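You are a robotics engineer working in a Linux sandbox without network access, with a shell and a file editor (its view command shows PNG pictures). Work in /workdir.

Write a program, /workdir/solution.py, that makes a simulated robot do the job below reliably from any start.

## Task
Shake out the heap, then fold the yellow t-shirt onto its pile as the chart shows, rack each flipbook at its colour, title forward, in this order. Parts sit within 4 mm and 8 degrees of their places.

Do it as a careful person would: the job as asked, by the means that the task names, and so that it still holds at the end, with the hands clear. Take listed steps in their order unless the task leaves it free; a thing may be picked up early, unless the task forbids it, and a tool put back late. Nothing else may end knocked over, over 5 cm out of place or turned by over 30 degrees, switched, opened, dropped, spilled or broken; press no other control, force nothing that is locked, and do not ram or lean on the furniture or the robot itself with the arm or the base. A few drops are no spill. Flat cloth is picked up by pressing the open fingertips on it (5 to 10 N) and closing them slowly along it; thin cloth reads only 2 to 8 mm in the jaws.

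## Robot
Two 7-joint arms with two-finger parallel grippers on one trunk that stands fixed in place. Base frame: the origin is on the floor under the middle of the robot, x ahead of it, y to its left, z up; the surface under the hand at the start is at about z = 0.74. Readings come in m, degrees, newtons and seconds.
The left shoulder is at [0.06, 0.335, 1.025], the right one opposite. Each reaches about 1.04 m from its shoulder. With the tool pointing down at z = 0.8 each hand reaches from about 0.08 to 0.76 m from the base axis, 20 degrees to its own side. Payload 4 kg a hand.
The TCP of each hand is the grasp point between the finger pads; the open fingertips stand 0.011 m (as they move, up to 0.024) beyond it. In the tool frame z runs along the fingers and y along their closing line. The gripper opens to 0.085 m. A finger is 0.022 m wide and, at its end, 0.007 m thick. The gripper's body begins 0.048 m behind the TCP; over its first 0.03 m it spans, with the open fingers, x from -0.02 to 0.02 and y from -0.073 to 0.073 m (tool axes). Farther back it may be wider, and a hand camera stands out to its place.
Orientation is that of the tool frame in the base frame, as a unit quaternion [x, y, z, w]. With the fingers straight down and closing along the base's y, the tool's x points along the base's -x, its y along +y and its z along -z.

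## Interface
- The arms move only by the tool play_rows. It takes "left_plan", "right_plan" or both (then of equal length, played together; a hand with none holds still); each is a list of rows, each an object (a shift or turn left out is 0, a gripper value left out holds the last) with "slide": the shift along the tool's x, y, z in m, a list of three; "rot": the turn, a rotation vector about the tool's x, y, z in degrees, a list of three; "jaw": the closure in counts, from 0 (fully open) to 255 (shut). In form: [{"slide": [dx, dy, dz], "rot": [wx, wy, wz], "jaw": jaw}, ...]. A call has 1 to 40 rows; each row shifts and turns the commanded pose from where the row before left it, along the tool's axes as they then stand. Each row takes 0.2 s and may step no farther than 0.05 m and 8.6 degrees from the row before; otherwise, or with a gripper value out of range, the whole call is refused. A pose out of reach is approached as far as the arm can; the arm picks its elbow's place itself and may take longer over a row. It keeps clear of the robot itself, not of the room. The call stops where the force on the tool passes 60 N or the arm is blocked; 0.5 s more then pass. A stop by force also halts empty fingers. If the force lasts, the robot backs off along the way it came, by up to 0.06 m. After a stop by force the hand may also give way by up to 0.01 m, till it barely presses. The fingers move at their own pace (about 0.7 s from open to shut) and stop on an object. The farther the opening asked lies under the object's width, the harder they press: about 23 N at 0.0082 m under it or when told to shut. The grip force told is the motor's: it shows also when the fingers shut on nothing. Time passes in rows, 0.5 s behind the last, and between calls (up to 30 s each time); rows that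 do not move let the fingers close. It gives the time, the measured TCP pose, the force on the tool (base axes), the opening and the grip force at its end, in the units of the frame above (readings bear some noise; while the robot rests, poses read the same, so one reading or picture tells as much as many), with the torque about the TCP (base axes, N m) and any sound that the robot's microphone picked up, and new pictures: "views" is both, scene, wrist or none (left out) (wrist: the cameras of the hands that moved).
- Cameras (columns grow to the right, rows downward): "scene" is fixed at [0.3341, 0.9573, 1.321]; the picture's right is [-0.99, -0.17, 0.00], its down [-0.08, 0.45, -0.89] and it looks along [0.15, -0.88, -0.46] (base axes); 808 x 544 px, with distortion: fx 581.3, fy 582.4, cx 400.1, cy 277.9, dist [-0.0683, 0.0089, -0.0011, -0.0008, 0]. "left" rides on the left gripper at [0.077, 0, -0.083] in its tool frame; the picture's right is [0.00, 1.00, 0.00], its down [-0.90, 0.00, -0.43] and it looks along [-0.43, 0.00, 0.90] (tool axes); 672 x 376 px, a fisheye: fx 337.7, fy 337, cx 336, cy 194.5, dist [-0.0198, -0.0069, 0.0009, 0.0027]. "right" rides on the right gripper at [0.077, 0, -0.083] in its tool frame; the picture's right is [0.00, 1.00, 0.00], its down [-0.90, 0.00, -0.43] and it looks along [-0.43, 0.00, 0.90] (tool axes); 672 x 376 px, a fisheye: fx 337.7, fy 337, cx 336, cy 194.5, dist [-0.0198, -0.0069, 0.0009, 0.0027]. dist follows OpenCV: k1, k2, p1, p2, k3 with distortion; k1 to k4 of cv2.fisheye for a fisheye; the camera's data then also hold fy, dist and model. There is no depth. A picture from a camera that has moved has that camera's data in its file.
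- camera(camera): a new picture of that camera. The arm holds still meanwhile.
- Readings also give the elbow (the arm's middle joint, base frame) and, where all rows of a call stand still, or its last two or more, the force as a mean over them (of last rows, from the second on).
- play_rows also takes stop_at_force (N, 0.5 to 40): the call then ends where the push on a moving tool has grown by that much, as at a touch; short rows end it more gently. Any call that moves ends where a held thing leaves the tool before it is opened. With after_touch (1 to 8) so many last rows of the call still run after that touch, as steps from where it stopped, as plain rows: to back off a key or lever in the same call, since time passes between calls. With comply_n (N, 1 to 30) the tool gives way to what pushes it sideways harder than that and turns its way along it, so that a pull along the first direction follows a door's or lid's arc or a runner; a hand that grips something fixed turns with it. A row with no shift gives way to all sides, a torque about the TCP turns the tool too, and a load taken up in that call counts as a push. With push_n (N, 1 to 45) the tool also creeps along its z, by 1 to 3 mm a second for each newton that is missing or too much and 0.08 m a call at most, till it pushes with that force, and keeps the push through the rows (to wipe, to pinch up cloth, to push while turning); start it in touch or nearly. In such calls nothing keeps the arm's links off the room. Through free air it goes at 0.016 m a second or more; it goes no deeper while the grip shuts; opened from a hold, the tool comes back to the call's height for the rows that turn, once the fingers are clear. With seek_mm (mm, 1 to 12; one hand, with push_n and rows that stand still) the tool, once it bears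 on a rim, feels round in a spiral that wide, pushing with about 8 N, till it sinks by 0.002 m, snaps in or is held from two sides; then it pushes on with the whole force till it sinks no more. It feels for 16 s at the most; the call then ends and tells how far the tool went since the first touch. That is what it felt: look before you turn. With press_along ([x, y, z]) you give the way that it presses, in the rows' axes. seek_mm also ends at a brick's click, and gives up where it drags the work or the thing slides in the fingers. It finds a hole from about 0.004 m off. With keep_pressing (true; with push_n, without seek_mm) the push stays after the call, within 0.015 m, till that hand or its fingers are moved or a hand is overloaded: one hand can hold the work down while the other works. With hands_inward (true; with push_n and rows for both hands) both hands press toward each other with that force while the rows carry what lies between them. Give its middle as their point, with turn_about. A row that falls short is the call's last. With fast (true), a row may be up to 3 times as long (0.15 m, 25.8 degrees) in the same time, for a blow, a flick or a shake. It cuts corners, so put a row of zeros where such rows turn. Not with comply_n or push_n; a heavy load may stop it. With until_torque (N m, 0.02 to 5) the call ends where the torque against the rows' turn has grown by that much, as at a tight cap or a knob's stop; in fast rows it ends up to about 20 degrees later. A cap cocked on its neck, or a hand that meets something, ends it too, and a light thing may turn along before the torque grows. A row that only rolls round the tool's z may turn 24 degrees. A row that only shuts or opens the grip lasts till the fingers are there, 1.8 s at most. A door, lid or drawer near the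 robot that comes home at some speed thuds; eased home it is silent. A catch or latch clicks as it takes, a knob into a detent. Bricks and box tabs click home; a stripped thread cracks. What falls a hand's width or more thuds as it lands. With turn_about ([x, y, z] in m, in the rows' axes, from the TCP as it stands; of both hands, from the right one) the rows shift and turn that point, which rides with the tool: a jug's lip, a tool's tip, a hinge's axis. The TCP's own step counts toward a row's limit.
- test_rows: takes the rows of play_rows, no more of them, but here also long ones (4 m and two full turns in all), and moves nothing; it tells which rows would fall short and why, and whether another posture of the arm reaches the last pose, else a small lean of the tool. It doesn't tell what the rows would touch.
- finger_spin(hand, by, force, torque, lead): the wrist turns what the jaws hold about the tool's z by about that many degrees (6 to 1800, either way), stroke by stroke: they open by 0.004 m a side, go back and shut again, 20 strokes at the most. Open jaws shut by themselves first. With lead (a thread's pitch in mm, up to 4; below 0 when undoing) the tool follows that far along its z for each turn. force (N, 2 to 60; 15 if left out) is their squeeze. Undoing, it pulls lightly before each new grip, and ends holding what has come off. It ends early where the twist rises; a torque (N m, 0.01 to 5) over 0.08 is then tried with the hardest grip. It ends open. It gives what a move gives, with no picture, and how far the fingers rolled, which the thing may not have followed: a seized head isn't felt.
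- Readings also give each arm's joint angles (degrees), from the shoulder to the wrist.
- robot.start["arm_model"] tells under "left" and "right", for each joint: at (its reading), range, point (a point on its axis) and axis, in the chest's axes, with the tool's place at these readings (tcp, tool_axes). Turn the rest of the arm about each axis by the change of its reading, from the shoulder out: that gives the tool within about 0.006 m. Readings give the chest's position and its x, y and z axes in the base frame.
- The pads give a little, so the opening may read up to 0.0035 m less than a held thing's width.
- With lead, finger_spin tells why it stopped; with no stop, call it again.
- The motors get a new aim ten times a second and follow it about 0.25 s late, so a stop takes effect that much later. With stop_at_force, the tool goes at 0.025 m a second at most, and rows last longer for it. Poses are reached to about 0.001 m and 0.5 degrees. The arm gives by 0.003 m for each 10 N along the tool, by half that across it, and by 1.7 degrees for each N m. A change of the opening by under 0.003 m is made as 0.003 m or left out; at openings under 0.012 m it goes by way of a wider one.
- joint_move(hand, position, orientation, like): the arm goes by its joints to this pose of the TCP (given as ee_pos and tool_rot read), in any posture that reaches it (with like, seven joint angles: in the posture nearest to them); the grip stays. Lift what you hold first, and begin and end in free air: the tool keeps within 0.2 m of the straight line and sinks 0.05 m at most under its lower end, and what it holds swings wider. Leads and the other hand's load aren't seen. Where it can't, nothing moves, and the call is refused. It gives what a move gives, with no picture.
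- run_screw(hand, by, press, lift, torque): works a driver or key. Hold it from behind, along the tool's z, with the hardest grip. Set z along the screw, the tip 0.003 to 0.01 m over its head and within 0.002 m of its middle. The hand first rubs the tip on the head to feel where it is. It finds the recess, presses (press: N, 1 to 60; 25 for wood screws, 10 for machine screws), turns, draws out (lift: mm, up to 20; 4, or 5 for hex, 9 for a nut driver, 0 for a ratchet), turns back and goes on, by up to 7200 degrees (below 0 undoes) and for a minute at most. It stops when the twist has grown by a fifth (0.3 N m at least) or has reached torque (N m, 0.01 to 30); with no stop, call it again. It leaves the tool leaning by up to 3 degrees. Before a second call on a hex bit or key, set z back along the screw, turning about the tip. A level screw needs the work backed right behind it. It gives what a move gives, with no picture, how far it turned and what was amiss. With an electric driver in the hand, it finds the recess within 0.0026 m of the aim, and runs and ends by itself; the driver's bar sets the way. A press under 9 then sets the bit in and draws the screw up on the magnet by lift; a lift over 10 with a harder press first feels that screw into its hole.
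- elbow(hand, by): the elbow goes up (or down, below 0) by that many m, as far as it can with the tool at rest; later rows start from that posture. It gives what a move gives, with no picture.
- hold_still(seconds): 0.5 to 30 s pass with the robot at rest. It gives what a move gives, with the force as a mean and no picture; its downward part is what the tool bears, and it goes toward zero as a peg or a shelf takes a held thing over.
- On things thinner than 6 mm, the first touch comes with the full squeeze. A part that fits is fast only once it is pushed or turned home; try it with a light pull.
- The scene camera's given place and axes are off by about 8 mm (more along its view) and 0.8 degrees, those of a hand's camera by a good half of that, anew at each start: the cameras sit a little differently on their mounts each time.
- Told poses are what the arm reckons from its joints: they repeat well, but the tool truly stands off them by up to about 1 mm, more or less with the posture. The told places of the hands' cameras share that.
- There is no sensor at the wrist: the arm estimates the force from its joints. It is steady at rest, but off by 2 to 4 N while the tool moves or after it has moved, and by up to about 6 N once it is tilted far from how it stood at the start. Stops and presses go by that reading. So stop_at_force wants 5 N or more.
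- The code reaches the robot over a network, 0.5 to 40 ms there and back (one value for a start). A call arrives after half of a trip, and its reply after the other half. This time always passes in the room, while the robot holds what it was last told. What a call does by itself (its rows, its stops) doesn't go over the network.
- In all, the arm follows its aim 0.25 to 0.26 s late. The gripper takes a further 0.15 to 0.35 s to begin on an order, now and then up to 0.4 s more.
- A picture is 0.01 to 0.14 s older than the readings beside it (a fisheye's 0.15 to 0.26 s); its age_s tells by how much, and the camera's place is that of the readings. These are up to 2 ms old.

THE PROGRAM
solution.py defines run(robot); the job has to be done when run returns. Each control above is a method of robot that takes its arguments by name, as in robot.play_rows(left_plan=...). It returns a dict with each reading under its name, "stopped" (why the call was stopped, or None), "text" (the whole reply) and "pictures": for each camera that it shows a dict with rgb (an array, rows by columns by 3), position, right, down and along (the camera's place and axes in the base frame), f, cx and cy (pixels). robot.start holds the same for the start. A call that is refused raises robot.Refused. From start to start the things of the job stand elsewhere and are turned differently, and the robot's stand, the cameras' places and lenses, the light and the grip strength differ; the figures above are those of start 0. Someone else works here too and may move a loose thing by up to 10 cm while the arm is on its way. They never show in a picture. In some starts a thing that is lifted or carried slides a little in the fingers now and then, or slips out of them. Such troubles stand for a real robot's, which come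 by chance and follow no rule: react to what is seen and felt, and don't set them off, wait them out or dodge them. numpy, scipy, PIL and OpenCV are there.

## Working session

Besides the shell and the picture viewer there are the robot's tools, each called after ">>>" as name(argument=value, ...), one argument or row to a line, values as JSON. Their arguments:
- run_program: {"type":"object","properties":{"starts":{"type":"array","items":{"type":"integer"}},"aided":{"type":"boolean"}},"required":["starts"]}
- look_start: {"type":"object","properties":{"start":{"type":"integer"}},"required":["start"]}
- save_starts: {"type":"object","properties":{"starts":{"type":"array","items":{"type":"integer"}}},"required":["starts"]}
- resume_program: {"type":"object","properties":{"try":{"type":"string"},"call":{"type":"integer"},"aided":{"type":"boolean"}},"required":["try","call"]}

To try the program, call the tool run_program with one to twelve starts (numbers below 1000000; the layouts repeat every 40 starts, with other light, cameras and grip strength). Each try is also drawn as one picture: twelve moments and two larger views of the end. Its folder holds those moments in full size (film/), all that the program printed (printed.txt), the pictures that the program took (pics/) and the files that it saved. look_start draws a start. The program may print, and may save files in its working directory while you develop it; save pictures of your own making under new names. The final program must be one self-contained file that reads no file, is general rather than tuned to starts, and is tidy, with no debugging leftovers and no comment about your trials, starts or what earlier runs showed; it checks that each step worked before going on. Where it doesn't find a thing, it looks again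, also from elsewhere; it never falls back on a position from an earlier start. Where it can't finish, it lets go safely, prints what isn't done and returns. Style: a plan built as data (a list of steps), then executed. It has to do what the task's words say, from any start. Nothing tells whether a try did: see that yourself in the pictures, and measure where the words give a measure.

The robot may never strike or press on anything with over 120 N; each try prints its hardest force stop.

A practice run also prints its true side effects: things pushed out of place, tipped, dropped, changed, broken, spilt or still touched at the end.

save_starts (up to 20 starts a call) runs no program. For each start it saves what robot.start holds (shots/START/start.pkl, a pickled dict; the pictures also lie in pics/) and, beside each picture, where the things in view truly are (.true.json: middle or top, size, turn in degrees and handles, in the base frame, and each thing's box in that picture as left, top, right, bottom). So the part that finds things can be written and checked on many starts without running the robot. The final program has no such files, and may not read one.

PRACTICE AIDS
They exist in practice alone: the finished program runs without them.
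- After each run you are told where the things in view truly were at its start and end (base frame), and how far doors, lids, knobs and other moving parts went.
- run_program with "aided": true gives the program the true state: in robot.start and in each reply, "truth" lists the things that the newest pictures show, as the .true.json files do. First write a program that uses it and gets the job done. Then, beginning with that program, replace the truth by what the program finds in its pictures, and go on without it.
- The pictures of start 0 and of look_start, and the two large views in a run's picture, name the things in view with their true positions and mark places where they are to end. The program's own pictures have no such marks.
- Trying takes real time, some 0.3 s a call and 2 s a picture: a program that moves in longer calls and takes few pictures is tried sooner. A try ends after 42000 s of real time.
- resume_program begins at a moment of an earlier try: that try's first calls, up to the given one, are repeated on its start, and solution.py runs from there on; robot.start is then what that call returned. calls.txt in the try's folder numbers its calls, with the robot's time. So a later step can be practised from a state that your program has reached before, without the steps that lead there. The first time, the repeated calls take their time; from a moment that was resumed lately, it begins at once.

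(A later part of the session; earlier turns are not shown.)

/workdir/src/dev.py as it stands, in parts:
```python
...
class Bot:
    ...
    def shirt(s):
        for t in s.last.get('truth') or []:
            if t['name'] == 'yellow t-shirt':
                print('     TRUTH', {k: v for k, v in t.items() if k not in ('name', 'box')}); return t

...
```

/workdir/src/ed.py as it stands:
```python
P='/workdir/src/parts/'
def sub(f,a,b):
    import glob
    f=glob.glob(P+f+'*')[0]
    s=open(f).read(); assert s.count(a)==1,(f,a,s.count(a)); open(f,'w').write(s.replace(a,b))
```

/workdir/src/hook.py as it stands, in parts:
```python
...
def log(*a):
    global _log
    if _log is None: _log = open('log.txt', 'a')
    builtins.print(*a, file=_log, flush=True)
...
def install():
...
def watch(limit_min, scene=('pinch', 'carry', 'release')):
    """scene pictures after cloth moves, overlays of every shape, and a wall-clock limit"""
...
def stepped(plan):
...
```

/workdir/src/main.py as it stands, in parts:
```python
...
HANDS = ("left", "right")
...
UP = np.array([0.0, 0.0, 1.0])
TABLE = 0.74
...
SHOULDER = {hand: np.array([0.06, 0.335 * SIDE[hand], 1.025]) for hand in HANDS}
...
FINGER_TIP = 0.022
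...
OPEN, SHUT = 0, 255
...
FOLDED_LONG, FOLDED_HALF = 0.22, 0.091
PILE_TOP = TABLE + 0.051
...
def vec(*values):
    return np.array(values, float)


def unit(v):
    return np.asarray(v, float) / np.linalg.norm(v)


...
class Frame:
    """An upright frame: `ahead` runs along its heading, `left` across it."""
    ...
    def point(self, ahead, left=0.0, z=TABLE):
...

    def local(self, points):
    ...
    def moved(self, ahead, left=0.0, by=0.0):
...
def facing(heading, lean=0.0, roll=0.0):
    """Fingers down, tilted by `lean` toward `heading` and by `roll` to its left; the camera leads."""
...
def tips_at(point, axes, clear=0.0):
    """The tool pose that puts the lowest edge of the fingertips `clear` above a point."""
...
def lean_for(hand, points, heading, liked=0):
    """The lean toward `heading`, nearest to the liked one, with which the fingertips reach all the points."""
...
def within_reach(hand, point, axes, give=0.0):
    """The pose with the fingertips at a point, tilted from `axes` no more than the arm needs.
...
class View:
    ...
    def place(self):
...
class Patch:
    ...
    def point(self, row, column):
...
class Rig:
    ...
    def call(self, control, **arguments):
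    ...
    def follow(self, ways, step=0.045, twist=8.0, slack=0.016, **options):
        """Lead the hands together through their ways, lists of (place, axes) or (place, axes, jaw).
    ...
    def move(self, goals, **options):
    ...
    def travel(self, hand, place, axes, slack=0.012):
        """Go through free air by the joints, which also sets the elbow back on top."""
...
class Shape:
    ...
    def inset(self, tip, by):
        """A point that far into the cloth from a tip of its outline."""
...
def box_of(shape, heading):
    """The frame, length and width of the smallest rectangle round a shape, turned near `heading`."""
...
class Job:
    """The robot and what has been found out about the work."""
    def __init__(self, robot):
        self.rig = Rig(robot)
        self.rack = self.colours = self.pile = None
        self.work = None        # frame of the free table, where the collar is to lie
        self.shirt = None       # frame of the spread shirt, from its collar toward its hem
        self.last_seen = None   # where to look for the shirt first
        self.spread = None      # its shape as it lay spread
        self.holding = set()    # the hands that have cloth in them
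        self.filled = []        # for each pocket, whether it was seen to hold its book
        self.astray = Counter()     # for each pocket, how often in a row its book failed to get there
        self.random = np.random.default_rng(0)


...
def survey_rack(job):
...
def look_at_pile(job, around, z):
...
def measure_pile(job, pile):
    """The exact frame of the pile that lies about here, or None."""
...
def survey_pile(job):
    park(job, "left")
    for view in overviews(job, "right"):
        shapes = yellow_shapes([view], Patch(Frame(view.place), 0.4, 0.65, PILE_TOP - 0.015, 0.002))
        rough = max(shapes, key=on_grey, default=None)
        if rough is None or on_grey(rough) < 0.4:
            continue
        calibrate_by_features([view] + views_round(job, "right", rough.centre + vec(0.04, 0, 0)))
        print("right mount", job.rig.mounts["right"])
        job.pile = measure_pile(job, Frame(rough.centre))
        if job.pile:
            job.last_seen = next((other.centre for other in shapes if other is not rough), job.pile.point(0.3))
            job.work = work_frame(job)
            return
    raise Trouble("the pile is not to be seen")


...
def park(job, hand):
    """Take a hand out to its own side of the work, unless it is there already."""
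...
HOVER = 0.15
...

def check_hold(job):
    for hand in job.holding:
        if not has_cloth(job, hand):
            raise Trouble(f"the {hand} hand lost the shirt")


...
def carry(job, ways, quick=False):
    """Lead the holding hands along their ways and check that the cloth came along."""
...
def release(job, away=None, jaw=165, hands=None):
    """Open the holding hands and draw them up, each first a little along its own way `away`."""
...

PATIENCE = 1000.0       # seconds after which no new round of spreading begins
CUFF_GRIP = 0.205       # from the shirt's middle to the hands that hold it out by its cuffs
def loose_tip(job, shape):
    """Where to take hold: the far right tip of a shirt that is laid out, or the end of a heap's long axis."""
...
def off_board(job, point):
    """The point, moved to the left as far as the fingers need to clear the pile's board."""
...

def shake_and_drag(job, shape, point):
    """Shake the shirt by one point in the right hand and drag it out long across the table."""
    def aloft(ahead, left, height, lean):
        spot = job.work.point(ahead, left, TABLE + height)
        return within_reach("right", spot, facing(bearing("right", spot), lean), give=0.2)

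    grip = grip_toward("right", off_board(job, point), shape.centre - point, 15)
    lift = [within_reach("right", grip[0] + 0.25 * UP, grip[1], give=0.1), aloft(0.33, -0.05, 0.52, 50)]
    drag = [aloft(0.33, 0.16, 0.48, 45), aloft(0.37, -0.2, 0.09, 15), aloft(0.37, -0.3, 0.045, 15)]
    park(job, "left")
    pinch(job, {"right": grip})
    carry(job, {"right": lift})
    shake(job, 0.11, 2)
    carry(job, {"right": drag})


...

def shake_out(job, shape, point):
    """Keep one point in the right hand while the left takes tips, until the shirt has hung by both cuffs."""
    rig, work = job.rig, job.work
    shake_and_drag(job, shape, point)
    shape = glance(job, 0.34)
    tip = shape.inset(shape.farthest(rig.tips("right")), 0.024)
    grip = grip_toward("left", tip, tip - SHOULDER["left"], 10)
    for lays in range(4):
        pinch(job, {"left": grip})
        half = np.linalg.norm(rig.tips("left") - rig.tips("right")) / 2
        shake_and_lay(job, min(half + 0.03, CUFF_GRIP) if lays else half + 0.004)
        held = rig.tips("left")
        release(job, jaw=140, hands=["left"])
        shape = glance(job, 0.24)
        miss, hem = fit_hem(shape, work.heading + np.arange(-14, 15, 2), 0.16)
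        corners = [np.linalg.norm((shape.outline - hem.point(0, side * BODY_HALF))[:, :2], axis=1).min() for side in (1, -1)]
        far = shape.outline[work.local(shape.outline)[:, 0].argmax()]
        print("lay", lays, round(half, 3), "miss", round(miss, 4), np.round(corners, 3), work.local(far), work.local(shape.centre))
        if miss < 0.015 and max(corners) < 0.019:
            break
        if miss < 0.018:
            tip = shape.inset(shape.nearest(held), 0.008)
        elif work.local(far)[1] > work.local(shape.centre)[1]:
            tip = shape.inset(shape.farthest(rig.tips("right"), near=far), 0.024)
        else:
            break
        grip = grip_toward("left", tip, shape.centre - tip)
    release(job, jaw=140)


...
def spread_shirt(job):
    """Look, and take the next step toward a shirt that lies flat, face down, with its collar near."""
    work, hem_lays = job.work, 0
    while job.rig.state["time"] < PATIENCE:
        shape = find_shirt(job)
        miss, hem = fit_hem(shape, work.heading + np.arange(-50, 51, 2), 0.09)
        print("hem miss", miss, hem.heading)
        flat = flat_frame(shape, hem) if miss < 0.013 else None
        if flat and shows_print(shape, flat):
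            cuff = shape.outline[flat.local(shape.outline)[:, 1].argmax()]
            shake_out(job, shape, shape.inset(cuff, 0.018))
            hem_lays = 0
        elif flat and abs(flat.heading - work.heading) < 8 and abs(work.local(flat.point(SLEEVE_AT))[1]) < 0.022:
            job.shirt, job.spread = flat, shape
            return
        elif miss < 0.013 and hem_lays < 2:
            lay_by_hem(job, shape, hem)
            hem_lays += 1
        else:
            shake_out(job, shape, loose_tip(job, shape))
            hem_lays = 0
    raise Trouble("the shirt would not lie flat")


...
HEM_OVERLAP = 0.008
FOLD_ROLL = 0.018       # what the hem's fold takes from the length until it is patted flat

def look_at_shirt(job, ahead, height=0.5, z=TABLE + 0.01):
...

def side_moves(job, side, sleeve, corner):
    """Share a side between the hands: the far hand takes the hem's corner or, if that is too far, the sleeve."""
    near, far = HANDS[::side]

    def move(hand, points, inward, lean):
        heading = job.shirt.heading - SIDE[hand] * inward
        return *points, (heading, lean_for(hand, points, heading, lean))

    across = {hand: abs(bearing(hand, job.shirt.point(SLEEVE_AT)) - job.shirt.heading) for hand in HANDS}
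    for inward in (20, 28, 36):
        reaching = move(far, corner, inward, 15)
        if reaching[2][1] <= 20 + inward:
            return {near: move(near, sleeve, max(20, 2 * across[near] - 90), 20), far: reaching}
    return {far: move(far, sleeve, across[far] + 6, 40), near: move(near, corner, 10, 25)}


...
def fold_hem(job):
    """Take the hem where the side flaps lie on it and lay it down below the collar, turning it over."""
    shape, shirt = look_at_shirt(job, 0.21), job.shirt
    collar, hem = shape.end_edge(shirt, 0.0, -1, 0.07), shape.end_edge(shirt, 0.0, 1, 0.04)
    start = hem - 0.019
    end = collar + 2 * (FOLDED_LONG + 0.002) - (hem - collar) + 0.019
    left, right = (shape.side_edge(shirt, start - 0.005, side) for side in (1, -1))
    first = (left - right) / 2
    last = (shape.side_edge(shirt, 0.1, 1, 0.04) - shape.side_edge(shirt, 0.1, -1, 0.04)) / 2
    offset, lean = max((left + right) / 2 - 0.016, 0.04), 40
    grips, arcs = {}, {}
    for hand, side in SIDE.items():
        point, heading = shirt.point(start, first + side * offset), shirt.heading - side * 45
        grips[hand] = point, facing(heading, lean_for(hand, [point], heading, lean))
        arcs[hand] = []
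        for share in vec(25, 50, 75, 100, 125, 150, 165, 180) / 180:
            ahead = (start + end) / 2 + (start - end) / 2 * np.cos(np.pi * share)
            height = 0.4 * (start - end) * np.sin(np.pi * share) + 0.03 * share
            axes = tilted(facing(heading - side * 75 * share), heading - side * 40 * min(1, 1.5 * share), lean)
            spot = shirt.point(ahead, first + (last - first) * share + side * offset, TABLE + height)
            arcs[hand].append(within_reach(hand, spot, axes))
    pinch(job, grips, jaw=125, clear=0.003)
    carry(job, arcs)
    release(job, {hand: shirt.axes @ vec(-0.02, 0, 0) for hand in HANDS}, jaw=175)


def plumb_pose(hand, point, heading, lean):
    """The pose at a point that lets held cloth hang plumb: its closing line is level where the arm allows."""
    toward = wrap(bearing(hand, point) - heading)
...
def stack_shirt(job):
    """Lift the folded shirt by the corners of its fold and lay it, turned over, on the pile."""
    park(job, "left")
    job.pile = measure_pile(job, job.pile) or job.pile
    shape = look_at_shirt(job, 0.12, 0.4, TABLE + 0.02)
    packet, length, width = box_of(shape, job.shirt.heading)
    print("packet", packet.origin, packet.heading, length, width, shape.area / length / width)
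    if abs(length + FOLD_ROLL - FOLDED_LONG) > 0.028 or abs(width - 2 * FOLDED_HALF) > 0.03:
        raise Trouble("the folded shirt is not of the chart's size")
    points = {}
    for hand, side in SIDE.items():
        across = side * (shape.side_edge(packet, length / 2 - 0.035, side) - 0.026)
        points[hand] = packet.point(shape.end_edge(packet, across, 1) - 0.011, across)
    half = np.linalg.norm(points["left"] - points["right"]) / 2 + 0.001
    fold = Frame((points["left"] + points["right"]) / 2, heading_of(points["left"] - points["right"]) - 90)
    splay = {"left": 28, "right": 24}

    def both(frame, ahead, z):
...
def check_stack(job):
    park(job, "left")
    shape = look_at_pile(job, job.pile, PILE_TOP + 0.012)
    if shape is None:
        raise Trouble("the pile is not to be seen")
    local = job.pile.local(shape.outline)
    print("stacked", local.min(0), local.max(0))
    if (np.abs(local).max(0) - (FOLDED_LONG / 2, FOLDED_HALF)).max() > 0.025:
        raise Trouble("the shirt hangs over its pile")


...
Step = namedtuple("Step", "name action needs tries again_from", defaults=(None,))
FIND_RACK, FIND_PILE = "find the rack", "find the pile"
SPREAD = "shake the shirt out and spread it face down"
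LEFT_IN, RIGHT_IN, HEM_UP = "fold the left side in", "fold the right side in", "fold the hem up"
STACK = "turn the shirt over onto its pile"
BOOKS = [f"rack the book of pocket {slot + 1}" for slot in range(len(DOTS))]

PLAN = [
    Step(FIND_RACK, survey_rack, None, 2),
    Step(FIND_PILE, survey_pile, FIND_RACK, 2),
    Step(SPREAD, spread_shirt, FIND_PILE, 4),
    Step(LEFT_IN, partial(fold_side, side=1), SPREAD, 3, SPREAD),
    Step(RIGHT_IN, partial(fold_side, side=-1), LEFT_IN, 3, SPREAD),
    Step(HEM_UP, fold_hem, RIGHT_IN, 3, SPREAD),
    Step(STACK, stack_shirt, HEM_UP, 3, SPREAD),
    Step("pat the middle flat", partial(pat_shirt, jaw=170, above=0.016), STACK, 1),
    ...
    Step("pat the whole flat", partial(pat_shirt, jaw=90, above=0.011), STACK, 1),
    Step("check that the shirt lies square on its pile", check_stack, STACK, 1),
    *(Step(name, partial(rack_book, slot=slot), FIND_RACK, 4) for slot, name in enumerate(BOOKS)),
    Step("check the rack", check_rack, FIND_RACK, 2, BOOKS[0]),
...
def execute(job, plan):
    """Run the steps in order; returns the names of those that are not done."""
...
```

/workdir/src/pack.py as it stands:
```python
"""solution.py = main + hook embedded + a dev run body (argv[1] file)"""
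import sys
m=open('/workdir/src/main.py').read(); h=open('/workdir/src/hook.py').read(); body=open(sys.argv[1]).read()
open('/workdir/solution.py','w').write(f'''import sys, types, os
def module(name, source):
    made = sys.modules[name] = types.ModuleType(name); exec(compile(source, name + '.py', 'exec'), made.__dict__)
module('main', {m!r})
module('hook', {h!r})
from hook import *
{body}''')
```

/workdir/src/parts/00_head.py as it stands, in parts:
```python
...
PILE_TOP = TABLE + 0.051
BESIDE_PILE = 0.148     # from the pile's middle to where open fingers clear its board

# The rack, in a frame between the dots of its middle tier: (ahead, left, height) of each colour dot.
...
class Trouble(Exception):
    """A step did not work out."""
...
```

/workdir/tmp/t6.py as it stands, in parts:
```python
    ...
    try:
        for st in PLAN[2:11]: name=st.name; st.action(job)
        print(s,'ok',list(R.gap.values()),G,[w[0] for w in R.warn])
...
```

View /workdir/tmp/m.png

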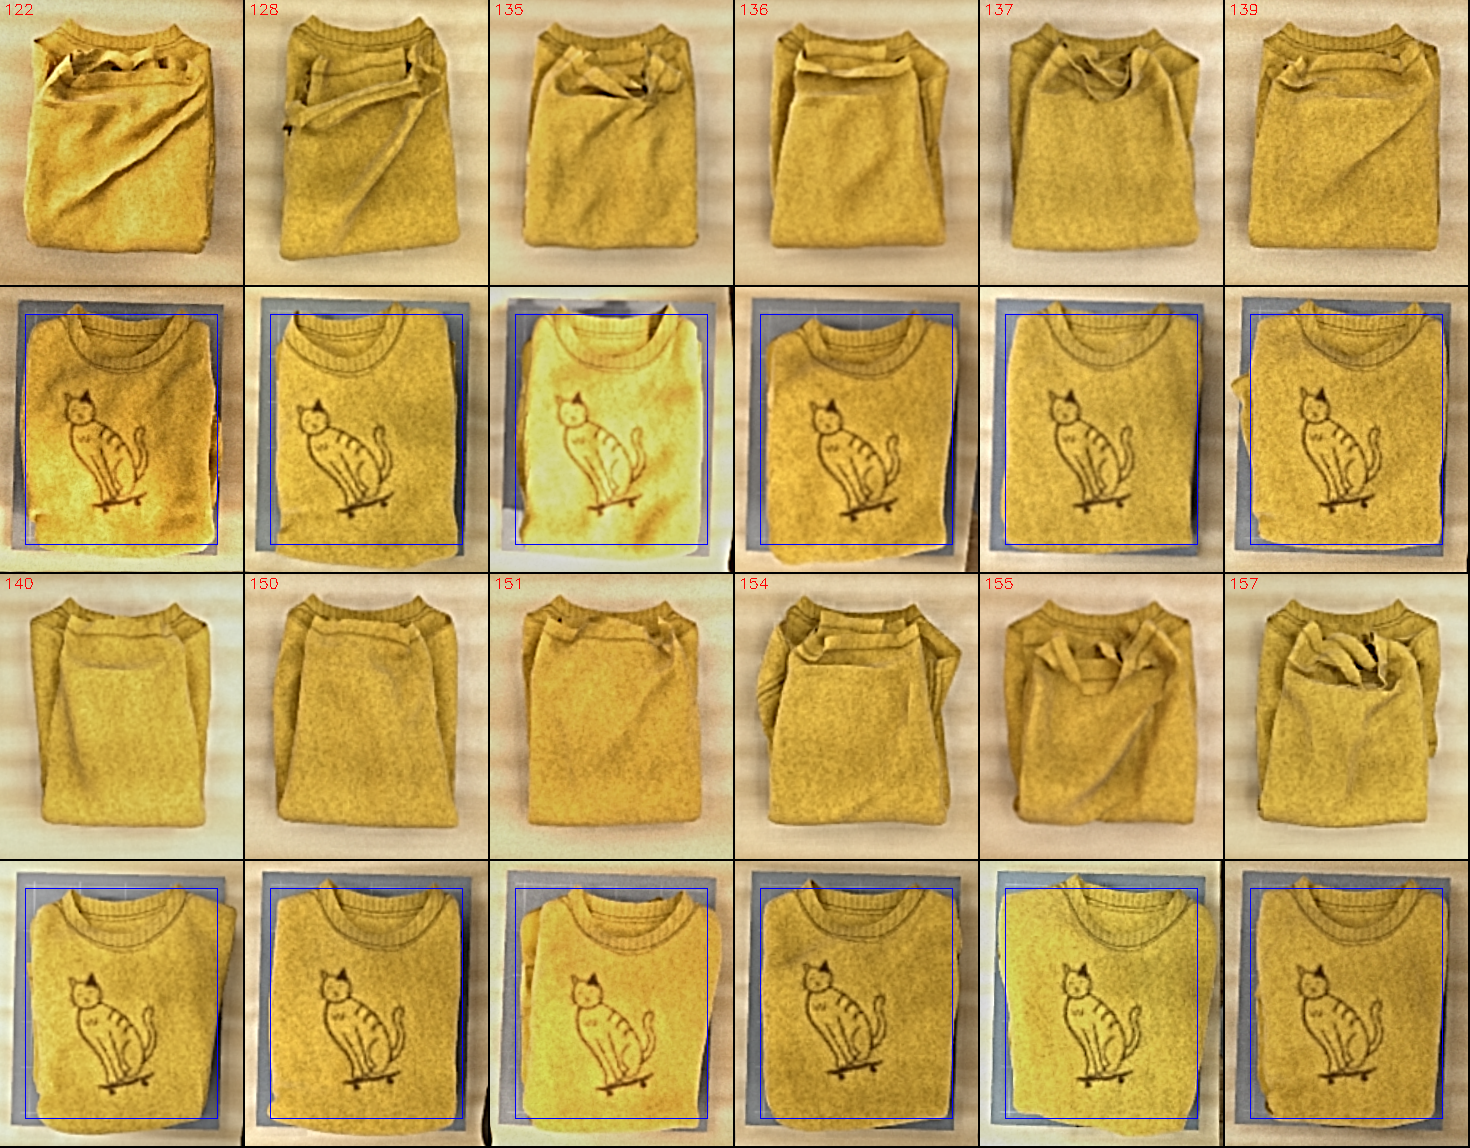

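```bash
cd /workdir && rm -rf tmp/parts_034 && cp -r src/parts tmp/parts_034 && cd src && python3 - <<'E'
from ed import sub
sub('00','''BESIDE_PILE = 0.148     # from the pile's middle to where open fingers clear its board
''','''BOARD_HALF = 0.115      # half the width of the pile's board
BESIDE_PILE = 0.148     # from the pile's middle to where open fingers clear its board
''')
sub('60','''        self.work = None        # frame of the free table, where the collar is to lie
''','''        self.pile_home = None   # where the pile belongs, while it is pushed from there
        self.work = None        # frame of the free table, where the collar is to lie
''')
sub('60','''        self.holding = set() ''','''        self.stacked = False    # whether it lies on the pile
        self.holding = set() ''')
sub('64','PATIENCE = 1000.0 ','PATIENCE = 1600.0 ')
sub('64','def shake_and_drag(job, shape, point):','def shake_and_drag(job, point, centre):')
sub('64','off_board(job, point), shape.centre - point, 15)','off_board(job, point), centre - point, 15)')
sub('64','''    carry(job, {"right": lift})
''','''    carry(job, {"right": lift})
    job.stacked = False
''')
sub('64','def shake_out(job, shape, point):','def shake_out(job, point, centre):')
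sub('64','shake_and_drag(job, shape, point)\n    shape','shake_and_drag(job, point, centre)\n    shape')
sub('64','shake_out(job, shape, shape.inset(cuff, 0.018))','shake_out(job, shape.inset(cuff, 0.018), shape.centre)')
sub('64','shake_out(job, shape, loose_tip(job, shape))','shake_out(job, loose_tip(job, shape), shape.centre)')
sub('64','''    while job.rig.state["time"] < PATIENCE:
''','''    return_pile(job)
    while job.rig.state["time"] < PATIENCE:
        if job.stacked:
            shake_out(job, job.pile.point(0.065, -0.055, PILE_TOP + 0.02), job.pile.point(0.2))
''')
sub('66','''    release(job, {hand: shirt.axes @ vec(-0.02, 0, 0) for hand in HANDS}, jaw=175)
''','''    release(job, {hand: shirt.axes @ vec(-0.02, 0, 0) for hand in HANDS}, jaw=175)
    _, length, width = box_of(look_at_packet(job), job.shirt.heading)
    if abs(length + FOLD_ROLL - FOLDED_LONG) > 0.028 or abs(width - 2 * FOLDED_HALF) > 0.03:
        raise Trouble("the folded shirt is not of the chart's size")
''')
sub('66','''def side_moves(''','''def look_at_packet(job):
    return look_at_shirt(job, 0.12, 0.4, TABLE + 0.02)


def side_moves(''')
sub('66','''    park(job, "left")
    job.pile = measure_pile(job, job.pile) or job.pile
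    shape = look_at_shirt(job, 0.12, 0.4, TABLE + 0.02)
''','''    shape = look_at_packet(job)
''')
sub('66','''    if abs(length + FOLD_ROLL - FOLDED_LONG) > 0.028 or abs(width - 2 * FOLDED_HALF) > 0.03:
        raise Trouble("the folded shirt is not of the chart's size")
    points = {}''','''    points = {}''')
sub('66','''    check_hold(job)
    release(job, {hand: pile.axes''','''    job.stacked = True
    release(job, {hand: pile.axes''')
sub('66','''    if (np.abs(local).max(0) - (FOLDED_LONG / 2, FOLDED_HALF)).max() > 0.025:
        raise Trouble("the shirt hangs over its pile")''','''    if (np.abs(local).max(0) - (FOLDED_LONG / 2, FOLDED_HALF)).max() > OVERHANG:
        raise Trouble("the shirt sticks out over its pile")''')
sub('66','''FOLD_ROLL = ''','''OVERHANG = 0.015        # how far the stacked shirt may reach beyond the pile
FOLD_ROLL = ''')
open('parts/63_pile.py','w').write('''# ---------------------------------------------------------------- moving the pile

LEVEL_REACH = 1.045     # from a shoulder to the fingertips of a level hand


def slide_pile(job, goal):
    """Push the pile's board aside to the frame `goal`, with the open fingertips on its edge."""
    rig, shift = job.rig, goal.origin - job.pile.origin
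    ahead, left = job.pile.local(goal.origin)
    touch = job.pile.point(-(BOARD_HALF + 0.011) * ahead / abs(left), -(BOARD_HALF + 0.011) * np.sign(left))
    start, end, clear = touch - 0.02 * unit(shift), touch + shift, touch + shift - 0.015 * unit(shift)
    heading = goal.heading - 90 * np.sign(left)
    axes = facing(heading, lean_for("right", [start, end], heading, -12))
    park(job, "left")
    rig.travel("right", *within_reach("right", start + HOVER * UP, axes))
    rig.follow({"right": [(*tips_at(start, axes, above), OPEN) for above in (0.05, -0.006)]})
    if rig.move({"right": tips_at(end, axes, -0.006)}, stop_at_force=25):
        raise Trouble("the pile's board does not slide")
    job.pile = goal
    rig.follow({"right": [tips_at(clear, axes, -0.006), within_reach("right", clear + HOVER * UP, axes)]})


def fetch_pile(job):
    """Look at the pile again and, if the left hand cannot reach over it, push it nearer."""
    park(job, "left")
    job.pile = measure_pile(job, job.pile) or job.pile
    beyond = np.linalg.norm((job.pile.point(0.13, 0.06) - SHOULDER["left"])[:2]) - LEVEL_REACH
    if beyond > 0.015:
        job.pile_home = job.pile_home or job.pile
        slide_pile(job, job.pile.moved(-0.42 * beyond, 0.91 * beyond))
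        pushed = measure_pile(job, job.pile)
        if pushed is None or np.linalg.norm(pushed.origin - job.pile.origin) > 0.015:
            job.pile = pushed or job.pile
            raise Trouble("the pile is not where it was pushed")
        job.pile = pushed


def return_pile(job):
    if job.pile_home and abs(job.pile.local(job.pile_home.origin)[1]) > 0.01:
        slide_pile(job, job.pile_home)
    job.pile_home = None
''')
sub('90','''STACK = "turn the shirt over onto its pile"
''','''FETCH, STACK = "have the pile within both hands' reach", "turn the shirt over onto its pile"
''')
sub('90','''    Step(STACK, stack_shirt, HEM_UP, 3, SPREAD),''','''    Step(FETCH, fetch_pile, HEM_UP, 2),
    Step(STACK, stack_shirt, FETCH, 3, SPREAD),''')
sub('90','''check_stack, STACK, 1),
''','''check_stack, STACK, 3, SPREAD),
    Step("leave the pile where it was", return_pile, FIND_PILE, 2),
''')
E
cat build.py; python3 build.py && cd .. && sed -i 's/PLAN\[2:11\]/PLAN[2:13]/; s/print(s,.ok.,list(R.gap.values()),G,\[w\[0\] for w in R.warn\])/print(s,"ok",list(R.gap.values()),[w for w in R.warn if "fold_hem" not in w[0][1]])/' tmp/t6.py && timeout 500 python3 tmp/t6.py 18 20 2 | cut -c1-400
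cat > tmp/body_slide.py <<'E'
def run(robot):
    if '/runs/' not in os.getcwd(): return main.run(robot)
    install(); job = Job(robot); rig = job.rig
    def scene():
        sc = rig.call('camera', camera='scene'); log('PILE', job.pile.origin, job.pile.heading, [(t['name'][:9], t['centre'], t['yaw']) for t in sc.get('truth') or [] if 'fold' in t['name'] or 'pile' in t['name']])
    try:
        survey_rack(job); survey_pile(job); scene(); fetch_pile(job); scene(); return_pile(job); scene(); measure_pile(job, job.pile)
    except Exception: log(traceback.format_exc())
E
python3 src/pack.py tmp/body_slide.py
```

```text
import glob
open('/workdir/src/main.py','w').write('\n\n'.join(open(f).read() for f in sorted(glob.glob('/workdir/src/parts/*.py'))))
18 check that the shirt lies square on its pile the shirt sticks out over its pile [0.144, 0.041, 0.016, 0.497, 0.048, 0.442] [[(-27, 20), (22, 15)], [(-64, 55), (12, 25)]]
20 ok [0.128, 0.054, 0.01, 0.048, 0.573] []
2 ok [0.12, 0.044, 0.01, 0.048, 0.558] []
```

>>> run_program(
  starts=[18,58],
  aided=true,
)

```text
start 18: the program ran to its end; ended at 147 s after 70 calls; force stops 0; side effects: pile board was pushed out of place; picture: runs/035_start18/film.png
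truly, at the start (base frame, m): yellow t-shirt middle [0.791, -0.638, 0.774], its own corners (two of the hem, then the upper outer ends) [[0.858, -0.656, 0.742], [0.804, -0.641, 0.741], [0.788, -0.54, 0.741], [0.828, -0.732, 0.745]], the middle of its top edge [0.704, -0.61, 0.742], 21% lying open; pocket flipbook middle [0.415, -0.037, 0.801], turned -90.0 degrees; pocket flipbook middle [0.47, 0.047, 0.801], turned -90.0 degrees; pocket flipbook middle [0.36, -0.037, 0.801], turned -90.0 degrees; pocket flipbook middle [0.47, -0.037, 0.801], turned -90.0 degrees; pocket flipbook middle [0.36, 0.047, 0.801], turned -90.0 degrees; pocket flipbook middle [0.415, 0.047, 0.801], turned -90.0 degrees; sales rack board middle [0.495, 0.005, 0.75], turned -90.0 degrees; folded yellow t-shirt middle [0.484, -0.701, 0.78], turned -99.0 degrees; folded yellow t-shirt middle [0.493, -0.704, 0.759], turned -102.0 degrees; sales rack middle [0.583, 0.005, 0.781], turned -90.0 degrees; shirt pile board middle [0.489, -0.697, 0.744], turned -101.0 degrees
truly, at the end (base frame, m): yellow t-shirt middle [0.791, -0.638, 0.774], its own corners (two of the hem, then the upper outer ends) [[0.858, -0.656, 0.742], [0.804, -0.641, 0.741], [0.788, -0.54, 0.741], [0.828, -0.732, 0.745]], the middle of its top edge [0.704, -0.61, 0.742], 21% lying open; pocket flipbook middle [0.415, -0.037, 0.801], turned -90.0 degrees; pocket flipbook middle [0.47, 0.047, 0.801], turned -90.0 degrees; pocket flipbook middle [0.36, -0.037, 0.801], turned -90.0 degrees; pocket flipbook middle [0.47, -0.037, 0.801], turned -90.0 degrees; pocket flipbook middle [0.36, 0.047, 0.801], turned -90.0 degrees; pocket flipbook middle [0.415, 0.047, 0.801], turned -90.0 degrees; folded yellow t-shirt middle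 [0.474, -0.676, 0.78], turned -99.0 degrees; folded yellow t-shirt middle [0.484, -0.678, 0.759], turned -102.0 degrees; shirt pile board middle [0.475, -0.611, 0.744], turned -99.0 degrees; sales rack middle [0.583, 0.005, 0.781], turned -90.0 degrees; sales rack board middle [0.495, 0.005, 0.75], turned -90.0 degrees

start 58: the program ran to its end; ended at 146 s after 70 calls; force stops 0; side effects: pile board was pushed out of place; picture: runs/035_start58/film.png
truly, at the start (base frame, m): yellow t-shirt middle [0.791, -0.638, 0.774], its own corners (two of the hem, then the upper outer ends) [[0.858, -0.656, 0.742], [0.804, -0.641, 0.741], [0.788, -0.54, 0.741], [0.828, -0.732, 0.745]], the middle of its top edge [0.704, -0.61, 0.742], 21% lying open; pocket flipbook middle [0.415, -0.037, 0.801], turned -90.0 degrees; pocket flipbook middle [0.47, 0.047, 0.801], turned -90.0 degrees; pocket flipbook middle [0.36, -0.037, 0.801], turned -90.0 degrees; pocket flipbook middle [0.47, -0.037, 0.801], turned -90.0 degrees; pocket flipbook middle [0.36, 0.047, 0.801], turned -90.0 degrees; pocket flipbook middle [0.415, 0.047, 0.801], turned -90.0 degrees; sales rack middle [0.583, 0.005, 0.781], turned -90.0 degrees; sales rack board middle [0.495, 0.005, 0.75], turned -90.0 degrees; folded yellow t-shirt middle [0.484, -0.701, 0.78], turned -99.0 degrees; folded yellow t-shirt middle [0.493, -0.704, 0.759], turned -102.0 degrees; shirt pile board middle [0.489, -0.697, 0.744], turned -101.0 degrees
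truly, at the end (base frame, m): yellow t-shirt middle [0.791, -0.638, 0.774], its own corners (two of the hem, then the upper outer ends) [[0.858, -0.656, 0.742], [0.804, -0.641, 0.741], [0.788, -0.54, 0.741], [0.828, -0.732, 0.745]], the middle of its top edge [0.704, -0.61, 0.742], 21% lying open; pocket flipbook middle [0.415, -0.037, 0.801], turned -90.0 degrees; pocket flipbook middle [0.47, 0.047, 0.801], turned -90.0 degrees; pocket flipbook middle [0.36, -0.037, 0.801], turned -90.0 degrees; pocket flipbook middle [0.47, -0.037, 0.801], turned -90.0 degrees; pocket flipbook middle [0.36, 0.047, 0.801], turned -90.0 degrees; pocket flipbook middle [0.415, 0.047, 0.801], turned -90.0 degrees; folded yellow t-shirt middle [0.471, -0.678, 0.78], turned -99.0 degrees; folded yellow t-shirt middle [0.481, -0.681, 0.759], turned -102.0 degrees; shirt pile board middle [0.469, -0.61, 0.744], turned -98.0 degrees; sales rack middle [0.583, 0.005, 0.781], turned -90.0 degrees; sales rack board middle [0.495, 0.005, 0.75], turned -90.0 degrees
```

```bash
cd /workdir && grep -v TRUTH runs/035_start18/log.txt | sed -n '/^PILE/,$p' | cut -c1-260; ls runs/035_start18/pics | tail -8
```

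```text
PILE [ 0.4832 -0.6997  0.    ] -9.0 [('folded ye', [0.484, -0.701, 0.78], -99.0), ('folded ye', [0.493, -0.704, 0.759], -102.0), ('shirt pil', [0.489, -0.697, 0.744], -101.0)]
46 joint_move  travel<look_down<look_at_pile<measure_pile<fetch_pile t 104.9 real 1  
       r [ 0.4251 -0.6903  1.0322] F [1.1, -1.2, 0.3] op 0.0851 0.0 q [-54, 17, 3, 95, -24, 53, 59]
47 hold_still  settle<look_down<look_at_pile<measure_pile<fetch_pile t 106.0 real 1  
48 camera right look<look_down<look_at_pile<measure_pile<fetch_pile t 106.0 real 1  
pile [ 0.4832 -0.7002  0.    ] -9.0 0.2200000000000001 0.18300000000000013
49 joint_move  travel<slide_pile<fetch_pile<run t 112.2 real 5  
       r [ 0.5245 -0.8513  0.9128] F [0.9, -1.0, 0.3] op 0.0851 0.0 q [-48, 57, 2, 39, -2, 78, -50]
50 play_rows  follow<slide_pile<fetch_pile<run t 113.8 real 2  
       r [ 0.5269 -0.8529  0.7563] F [1.3, -1.4, 1.7] op 0.0851 0.1 q [-48, 72, 3, 35, -3, 73, -50]
51 play_rows  follow<move<slide_pile<fetch_pile<run t 119.0 real 11  
       r [ 0.4933 -0.7408  0.7567] F [1.0, -5.7, 2.9] op 0.0851 0.1 q [-43, 56, 1, 72, -1, 52, -55]
52 play_rows  follow<slide_pile<fetch_pile<run t 120.6 real 2  
       r [ 0.4971 -0.753   0.9124] F [1.3, -2.3, 0.5] op 0.0851 0.0 q [-43, 47, 2, 60, -2, 73, -54]
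53 joint_move  travel<look_down<look_at_pile<measure_pile<fetch_pile t 126.7 real 5  
       r [ 0.3979 -0.5961  1.032 ] F [0.8, 0.0, -0.2] op 0.0851 0.1 q [-52, 5, -2, 110, -22, 48, 54]
54 hold_still  settle<look_down<look_at_pile<measure_pile<fetch_pile t 127.8 real 1  
55 camera right look<look_down<look_at_pile<measure_pile<fetch_pile t 127.8 real 1  
56 joint_move  travel<look_down<look_at_pile<measure_pile<fetch_pile t 128.7 real 1  
       r [ 0.4102 -0.6061  1.0317] F [-0.1, -0.3, 1.4] op 0.0851 0.0 q [-52, 7, -2, 107, -22, 48, 55]
57 hold_still  settle<look_down<look_at_pile<measure_pile<fetch_pile t 129.7 real 1  
58 camera right look<look_down<look_at_pile<measure_pile<fetch_pile t 129.7 real 1  
pile [ 0.4687 -0.6137  0.    ] -7.5 0.2200000000000001 0.18300000000000008
59 camera scene scene<run t 129.7 real 1  
PILE [ 0.4687 -0.6137  0.    ] -7.5 [('folded ye', [0.469, -0.615, 0.78], -98.0), ('folded ye', [0.479, -0.619, 0.759], -100.0), ('shirt pil', [0.475, -0.61, 0.744], -99.0)]
60 joint_move  travel<slide_pile<return_pile<run t 132.5 real 2  
       r [ 0.4439 -0.459   0.9136] F [1.0, -1.2, 1.3] op 0.0851 0.0 q [-11, 22, -2, 108, 16, 52, 80]
61 play_rows  follow<slide_pile<return_pile<run t 134.1 real 1  
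       r [ 0.4446 -0.4609  0.7577] F [2.0, -0.8, 0.8] op 0.0851 0.0 q [-7, 40, 3, 116, 23, 26, 70]
62 play_rows  follow<move<slide_pile<return_pile<run t 138.9 real 9  
       r [ 0.4631 -0.563   0.7615] F [-0.5, 3.5, 10.4] op 0.0856 1.3 q [-22, 43, 1, 106, 22, 30, 85]
63 play_rows  follow<slide_pile<return_pile<run t 140.6 real 2  
       r [ 0.4595 -0.5499  0.9144] F [0.1, -2.2, 0.2] op 0.0851 0.1 q [-24, 26, -5, 100, 17, 53, 91]
64 camera scene scene<run t 140.6 real 1  
PILE [ 0.4832 -0.7002  0.    ] -9.0 [('shirt pil', [0.475, -0.611, 0.744], -99.0), ('folded ye', [0.474, -0.676, 0.78], -99.0), ('folded ye', [0.484, -0.678, 0.759], -102.0)]
65 joint_move  travel<look_down<look_at_pile<measure_pile<run t 143.4 real 2  
       r [ 0.425  -0.6913  1.0326] F [-1.1, -0.5, 0.6] op 0.0851 0.0 q [-54, 17, 2, 95, -24, 53, 59]
66 hold_still  settle<look_down<look_at_pile<measure_pile<run t 144.4 real 1  
67 camera right look<look_down<look_at_pile<measure_pile<run t 144.4 real 1  
68 joint_move  travel<look_down<look_at_pile<measure_pile<run t 145.4 real 1  
       r [ 0.4161 -0.6656  1.032 ] F [-0.1, -0.1, 1.6] op 0.0851 0.0 q [-53, 13, 2, 100, -24, 51, 58]
69 hold_still  settle<look_down<look_at_pile<measure_pile<run t 146.5 real 1  
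70 camera right look<look_down<look_at_pile<measure_pile<run t 146.5 real 1  
pile [ 0.4741 -0.6744  0.    ] -9.0 0.22000000000000014 0.1830000000000001
074_scene.json
074_scene.png
080_scene.json
080_scene.png
083_right.json
083_right.png
086_right.json
086_right.png
```

```bash
cd /workdir/src && cat > parts/63_pile.py <<'E'
# ---------------------------------------------------------------- moving the pile

LEVEL_REACH = 1.045     # from a shoulder to the fingertips of a level hand
OPEN_TIP = 0.011        # how far the fully open fingertips stand beyond the TCP


def slide_pile(job, goal):
    """Push the pile's board aside to the frame `goal`, with the open fingertips on its edge."""
    rig, shift = job.rig, goal.origin - job.pile.origin
    ahead, left = job.pile.local(goal.origin)
    touch = job.pile.point(*-(BOARD_HALF + 0.008) * vec(ahead, left) / abs(left))
    start, end, clear = touch - 0.022 * unit(shift), touch + shift, touch + shift - 0.015 * unit(shift)
    heading, low = goal.heading - 90 * np.sign(left), OPEN_TIP - FINGER_TIP + 0.001
    axes = facing(heading, lean_for("right", [start, end], heading, -4))
    park(job, "left")
    rig.travel("right", *within_reach("right", start + HOVER * UP, axes))
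    rig.follow({"right": [(*tips_at(start, axes, above), OPEN) for above in (0.05, low + 0.01, low)]})
    if rig.move({"right": tips_at(end, axes, low)}, stop_at_force=20):
        raise Trouble("the pile's board does not slide")
    job.pile = goal
    rig.follow({"right": [tips_at(clear, axes, low), within_reach("right", clear + HOVER * UP, axes)]})


def fetch_pile(job):
    """Look at the pile again and, while the left hand cannot reach over it, push it nearer."""
    park(job, "left")
    for _ in range(3):
        job.pile = measure_pile(job, job.pile) or job.pile
        beyond = np.linalg.norm((job.pile.point(0.13, 0.06) - SHOULDER["left"])[:2]) - LEVEL_REACH
        if beyond < 0.015:
            return
        job.pile_home = job.pile_home or job.pile
        slide_pile(job, job.pile.moved(-0.34 * beyond, 1.02 * beyond))
    raise Trouble("the pile does not come within reach")


def return_pile(job):
    """Push the pile back, if it was pushed from its place."""
    if job.pile_home and abs(job.pile.local(job.pile_home.origin)[1]) > 0.02:
        slide_pile(job, job.pile_home)
        shape = look_at_pile(job, job.pile, PILE_TOP)
        if shape and np.linalg.norm(job.pile.local(shape.centre)) > 0.03:
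            job.pile = Frame(shape.centre, job.pile.heading)
            raise Trouble("the pile is not back in its place")
    job.pile_home = None
E
python3 build.py && cd .. && python3 src/pack.py tmp/body_slide.py
```

```text
(no output)
```

>>> run_program(
  starts=[18,98],
  aided=true,
)

```text
start 18: the program ran to its end; ended at 148 s after 70 calls; force stops 0; side effects: none; picture: runs/036_start18/film.png
truly, at the start (base frame, m): yellow t-shirt middle [0.791, -0.638, 0.774], its own corners (two of the hem, then the upper outer ends) [[0.858, -0.656, 0.742], [0.804, -0.641, 0.741], [0.788, -0.54, 0.741], [0.828, -0.732, 0.745]], the middle of its top edge [0.704, -0.61, 0.742], 21% lying open; pocket flipbook middle [0.415, -0.037, 0.801], turned -90.0 degrees; pocket flipbook middle [0.47, 0.047, 0.801], turned -90.0 degrees; pocket flipbook middle [0.36, -0.037, 0.801], turned -90.0 degrees; pocket flipbook middle [0.47, -0.037, 0.801], turned -90.0 degrees; pocket flipbook middle [0.36, 0.047, 0.801], turned -90.0 degrees; pocket flipbook middle [0.415, 0.047, 0.801], turned -90.0 degrees; sales rack board middle [0.495, 0.005, 0.75], turned -90.0 degrees; folded yellow t-shirt middle [0.484, -0.701, 0.78], turned -99.0 degrees; folded yellow t-shirt middle [0.493, -0.704, 0.759], turned -102.0 degrees; sales rack middle [0.583, 0.005, 0.781], turned -90.0 degrees; shirt pile board middle [0.489, -0.697, 0.744], turned -101.0 degrees
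truly, at the end (base frame, m): yellow t-shirt middle [0.791, -0.638, 0.774], its own corners (two of the hem, then the upper outer ends) [[0.858, -0.656, 0.742], [0.804, -0.641, 0.741], [0.788, -0.54, 0.741], [0.828, -0.732, 0.745]], the middle of its top edge [0.704, -0.61, 0.742], 21% lying open; pocket flipbook middle [0.415, -0.037, 0.801], turned -90.0 degrees; pocket flipbook middle [0.47, 0.047, 0.801], turned -90.0 degrees; pocket flipbook middle [0.36, -0.037, 0.801], turned -90.0 degrees; pocket flipbook middle [0.47, -0.037, 0.801], turned -90.0 degrees; pocket flipbook middle [0.36, 0.047, 0.801], turned -90.0 degrees; pocket flipbook middle [0.415, 0.047, 0.801], turned -90.0 degrees; folded yellow t-shirt middle [0.48, -0.707, 0.78], turned -97.0 degrees; folded yellow t-shirt middle [0.49, -0.71, 0.759], turned -99.0 degrees; shirt pile board middle [0.485, -0.703, 0.744], turned -98.0 degrees; sales rack middle [0.583, 0.005, 0.781], turned -90.0 degrees; sales rack board middle [0.495, 0.005, 0.75], turned -90.0 degrees

start 98: the program ran to its end; ended at 154 s after 76 calls; force stops 0; side effects: none; picture: runs/036_start98/film.png
truly, at the start (base frame, m): yellow t-shirt middle [0.791, -0.638, 0.774], its own corners (two of the hem, then the upper outer ends) [[0.858, -0.656, 0.742], [0.804, -0.641, 0.741], [0.788, -0.54, 0.741], [0.828, -0.732, 0.745]], the middle of its top edge [0.704, -0.61, 0.742], 21% lying open; pocket flipbook middle [0.415, -0.037, 0.801], turned -90.0 degrees; pocket flipbook middle [0.47, 0.047, 0.801], turned -90.0 degrees; pocket flipbook middle [0.36, -0.037, 0.801], turned -90.0 degrees; pocket flipbook middle [0.47, -0.037, 0.801], turned -90.0 degrees; pocket flipbook middle [0.36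, 0.047, 0.801], turned -90.0 degrees; pocket flipbook middle [0.415, 0.047, 0.801], turned -90.0 degrees; sales rack middle [0.583, 0.005, 0.781], turned -90.0 degrees; sales rack board middle [0.495, 0.005, 0.75], turned -90.0 degrees; folded yellow t-shirt middle [0.484, -0.701, 0.78], turned -99.0 degrees; folded yellow t-shirt middle [0.493, -0.704, 0.759], turned -102.0 degrees; shirt pile board middle [0.489, -0.697, 0.744], turned -101.0 degrees
truly, at the end (base frame, m): yellow t-shirt middle [0.791, -0.638, 0.774], its own corners (two of the hem, then the upper outer ends) [[0.858, -0.656, 0.742], [0.804, -0.641, 0.741], [0.788, -0.54, 0.741], [0.828, -0.732, 0.745]], the middle of its top edge [0.704, -0.61, 0.742], 21% lying open; pocket flipbook middle [0.415, -0.037, 0.801], turned -90.0 degrees; pocket flipbook middle [0.47, 0.047, 0.801], turned -90.0 degrees; pocket flipbook middle [0.36, -0.037, 0.801], turned -90.0 degrees; pocket flipbook middle [0.47, -0.037, 0.801], turned -90.0 degrees; pocket flipbook middle [0.36, 0.047, 0.801], turned -90.0 degrees; pocket flipbook middle [0.415, 0.047, 0.801], turned -90.0 degrees; folded yellow t-shirt middle [0.478, -0.709, 0.78], turned -97.0 degrees; folded yellow t-shirt middle [0.488, -0.713, 0.759], turned -100.0 degrees; shirt pile board middle [0.484, -0.706, 0.744], turned -98.0 degrees; sales rack middle [0.583, 0.005, 0.781], turned -90.0 degrees; sales rack board middle [0.495, 0.005, 0.75], turned -90.0 degrees
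```

```bash
cd /workdir && cat > tmp/body_redo.py <<'E'
def run(robot):
    if '/runs/' not in os.getcwd(): return main.run(robot)
    install(); watch(230); job = Job(robot); first = [True]
    def check(job):
        try: check_stack(job)
        finally: was, first[0] = first[0], False
        if was: raise Trouble('forced refold')
    plan = [st._replace(action=check) if st.action is check_stack else st for st in PLAN]
    try: log('UNDONE', execute(job, stepped(plan)))
    except Exception: log(traceback.format_exc())
E
python3 src/pack.py tmp/body_redo.py
```

```text
(no output)
```

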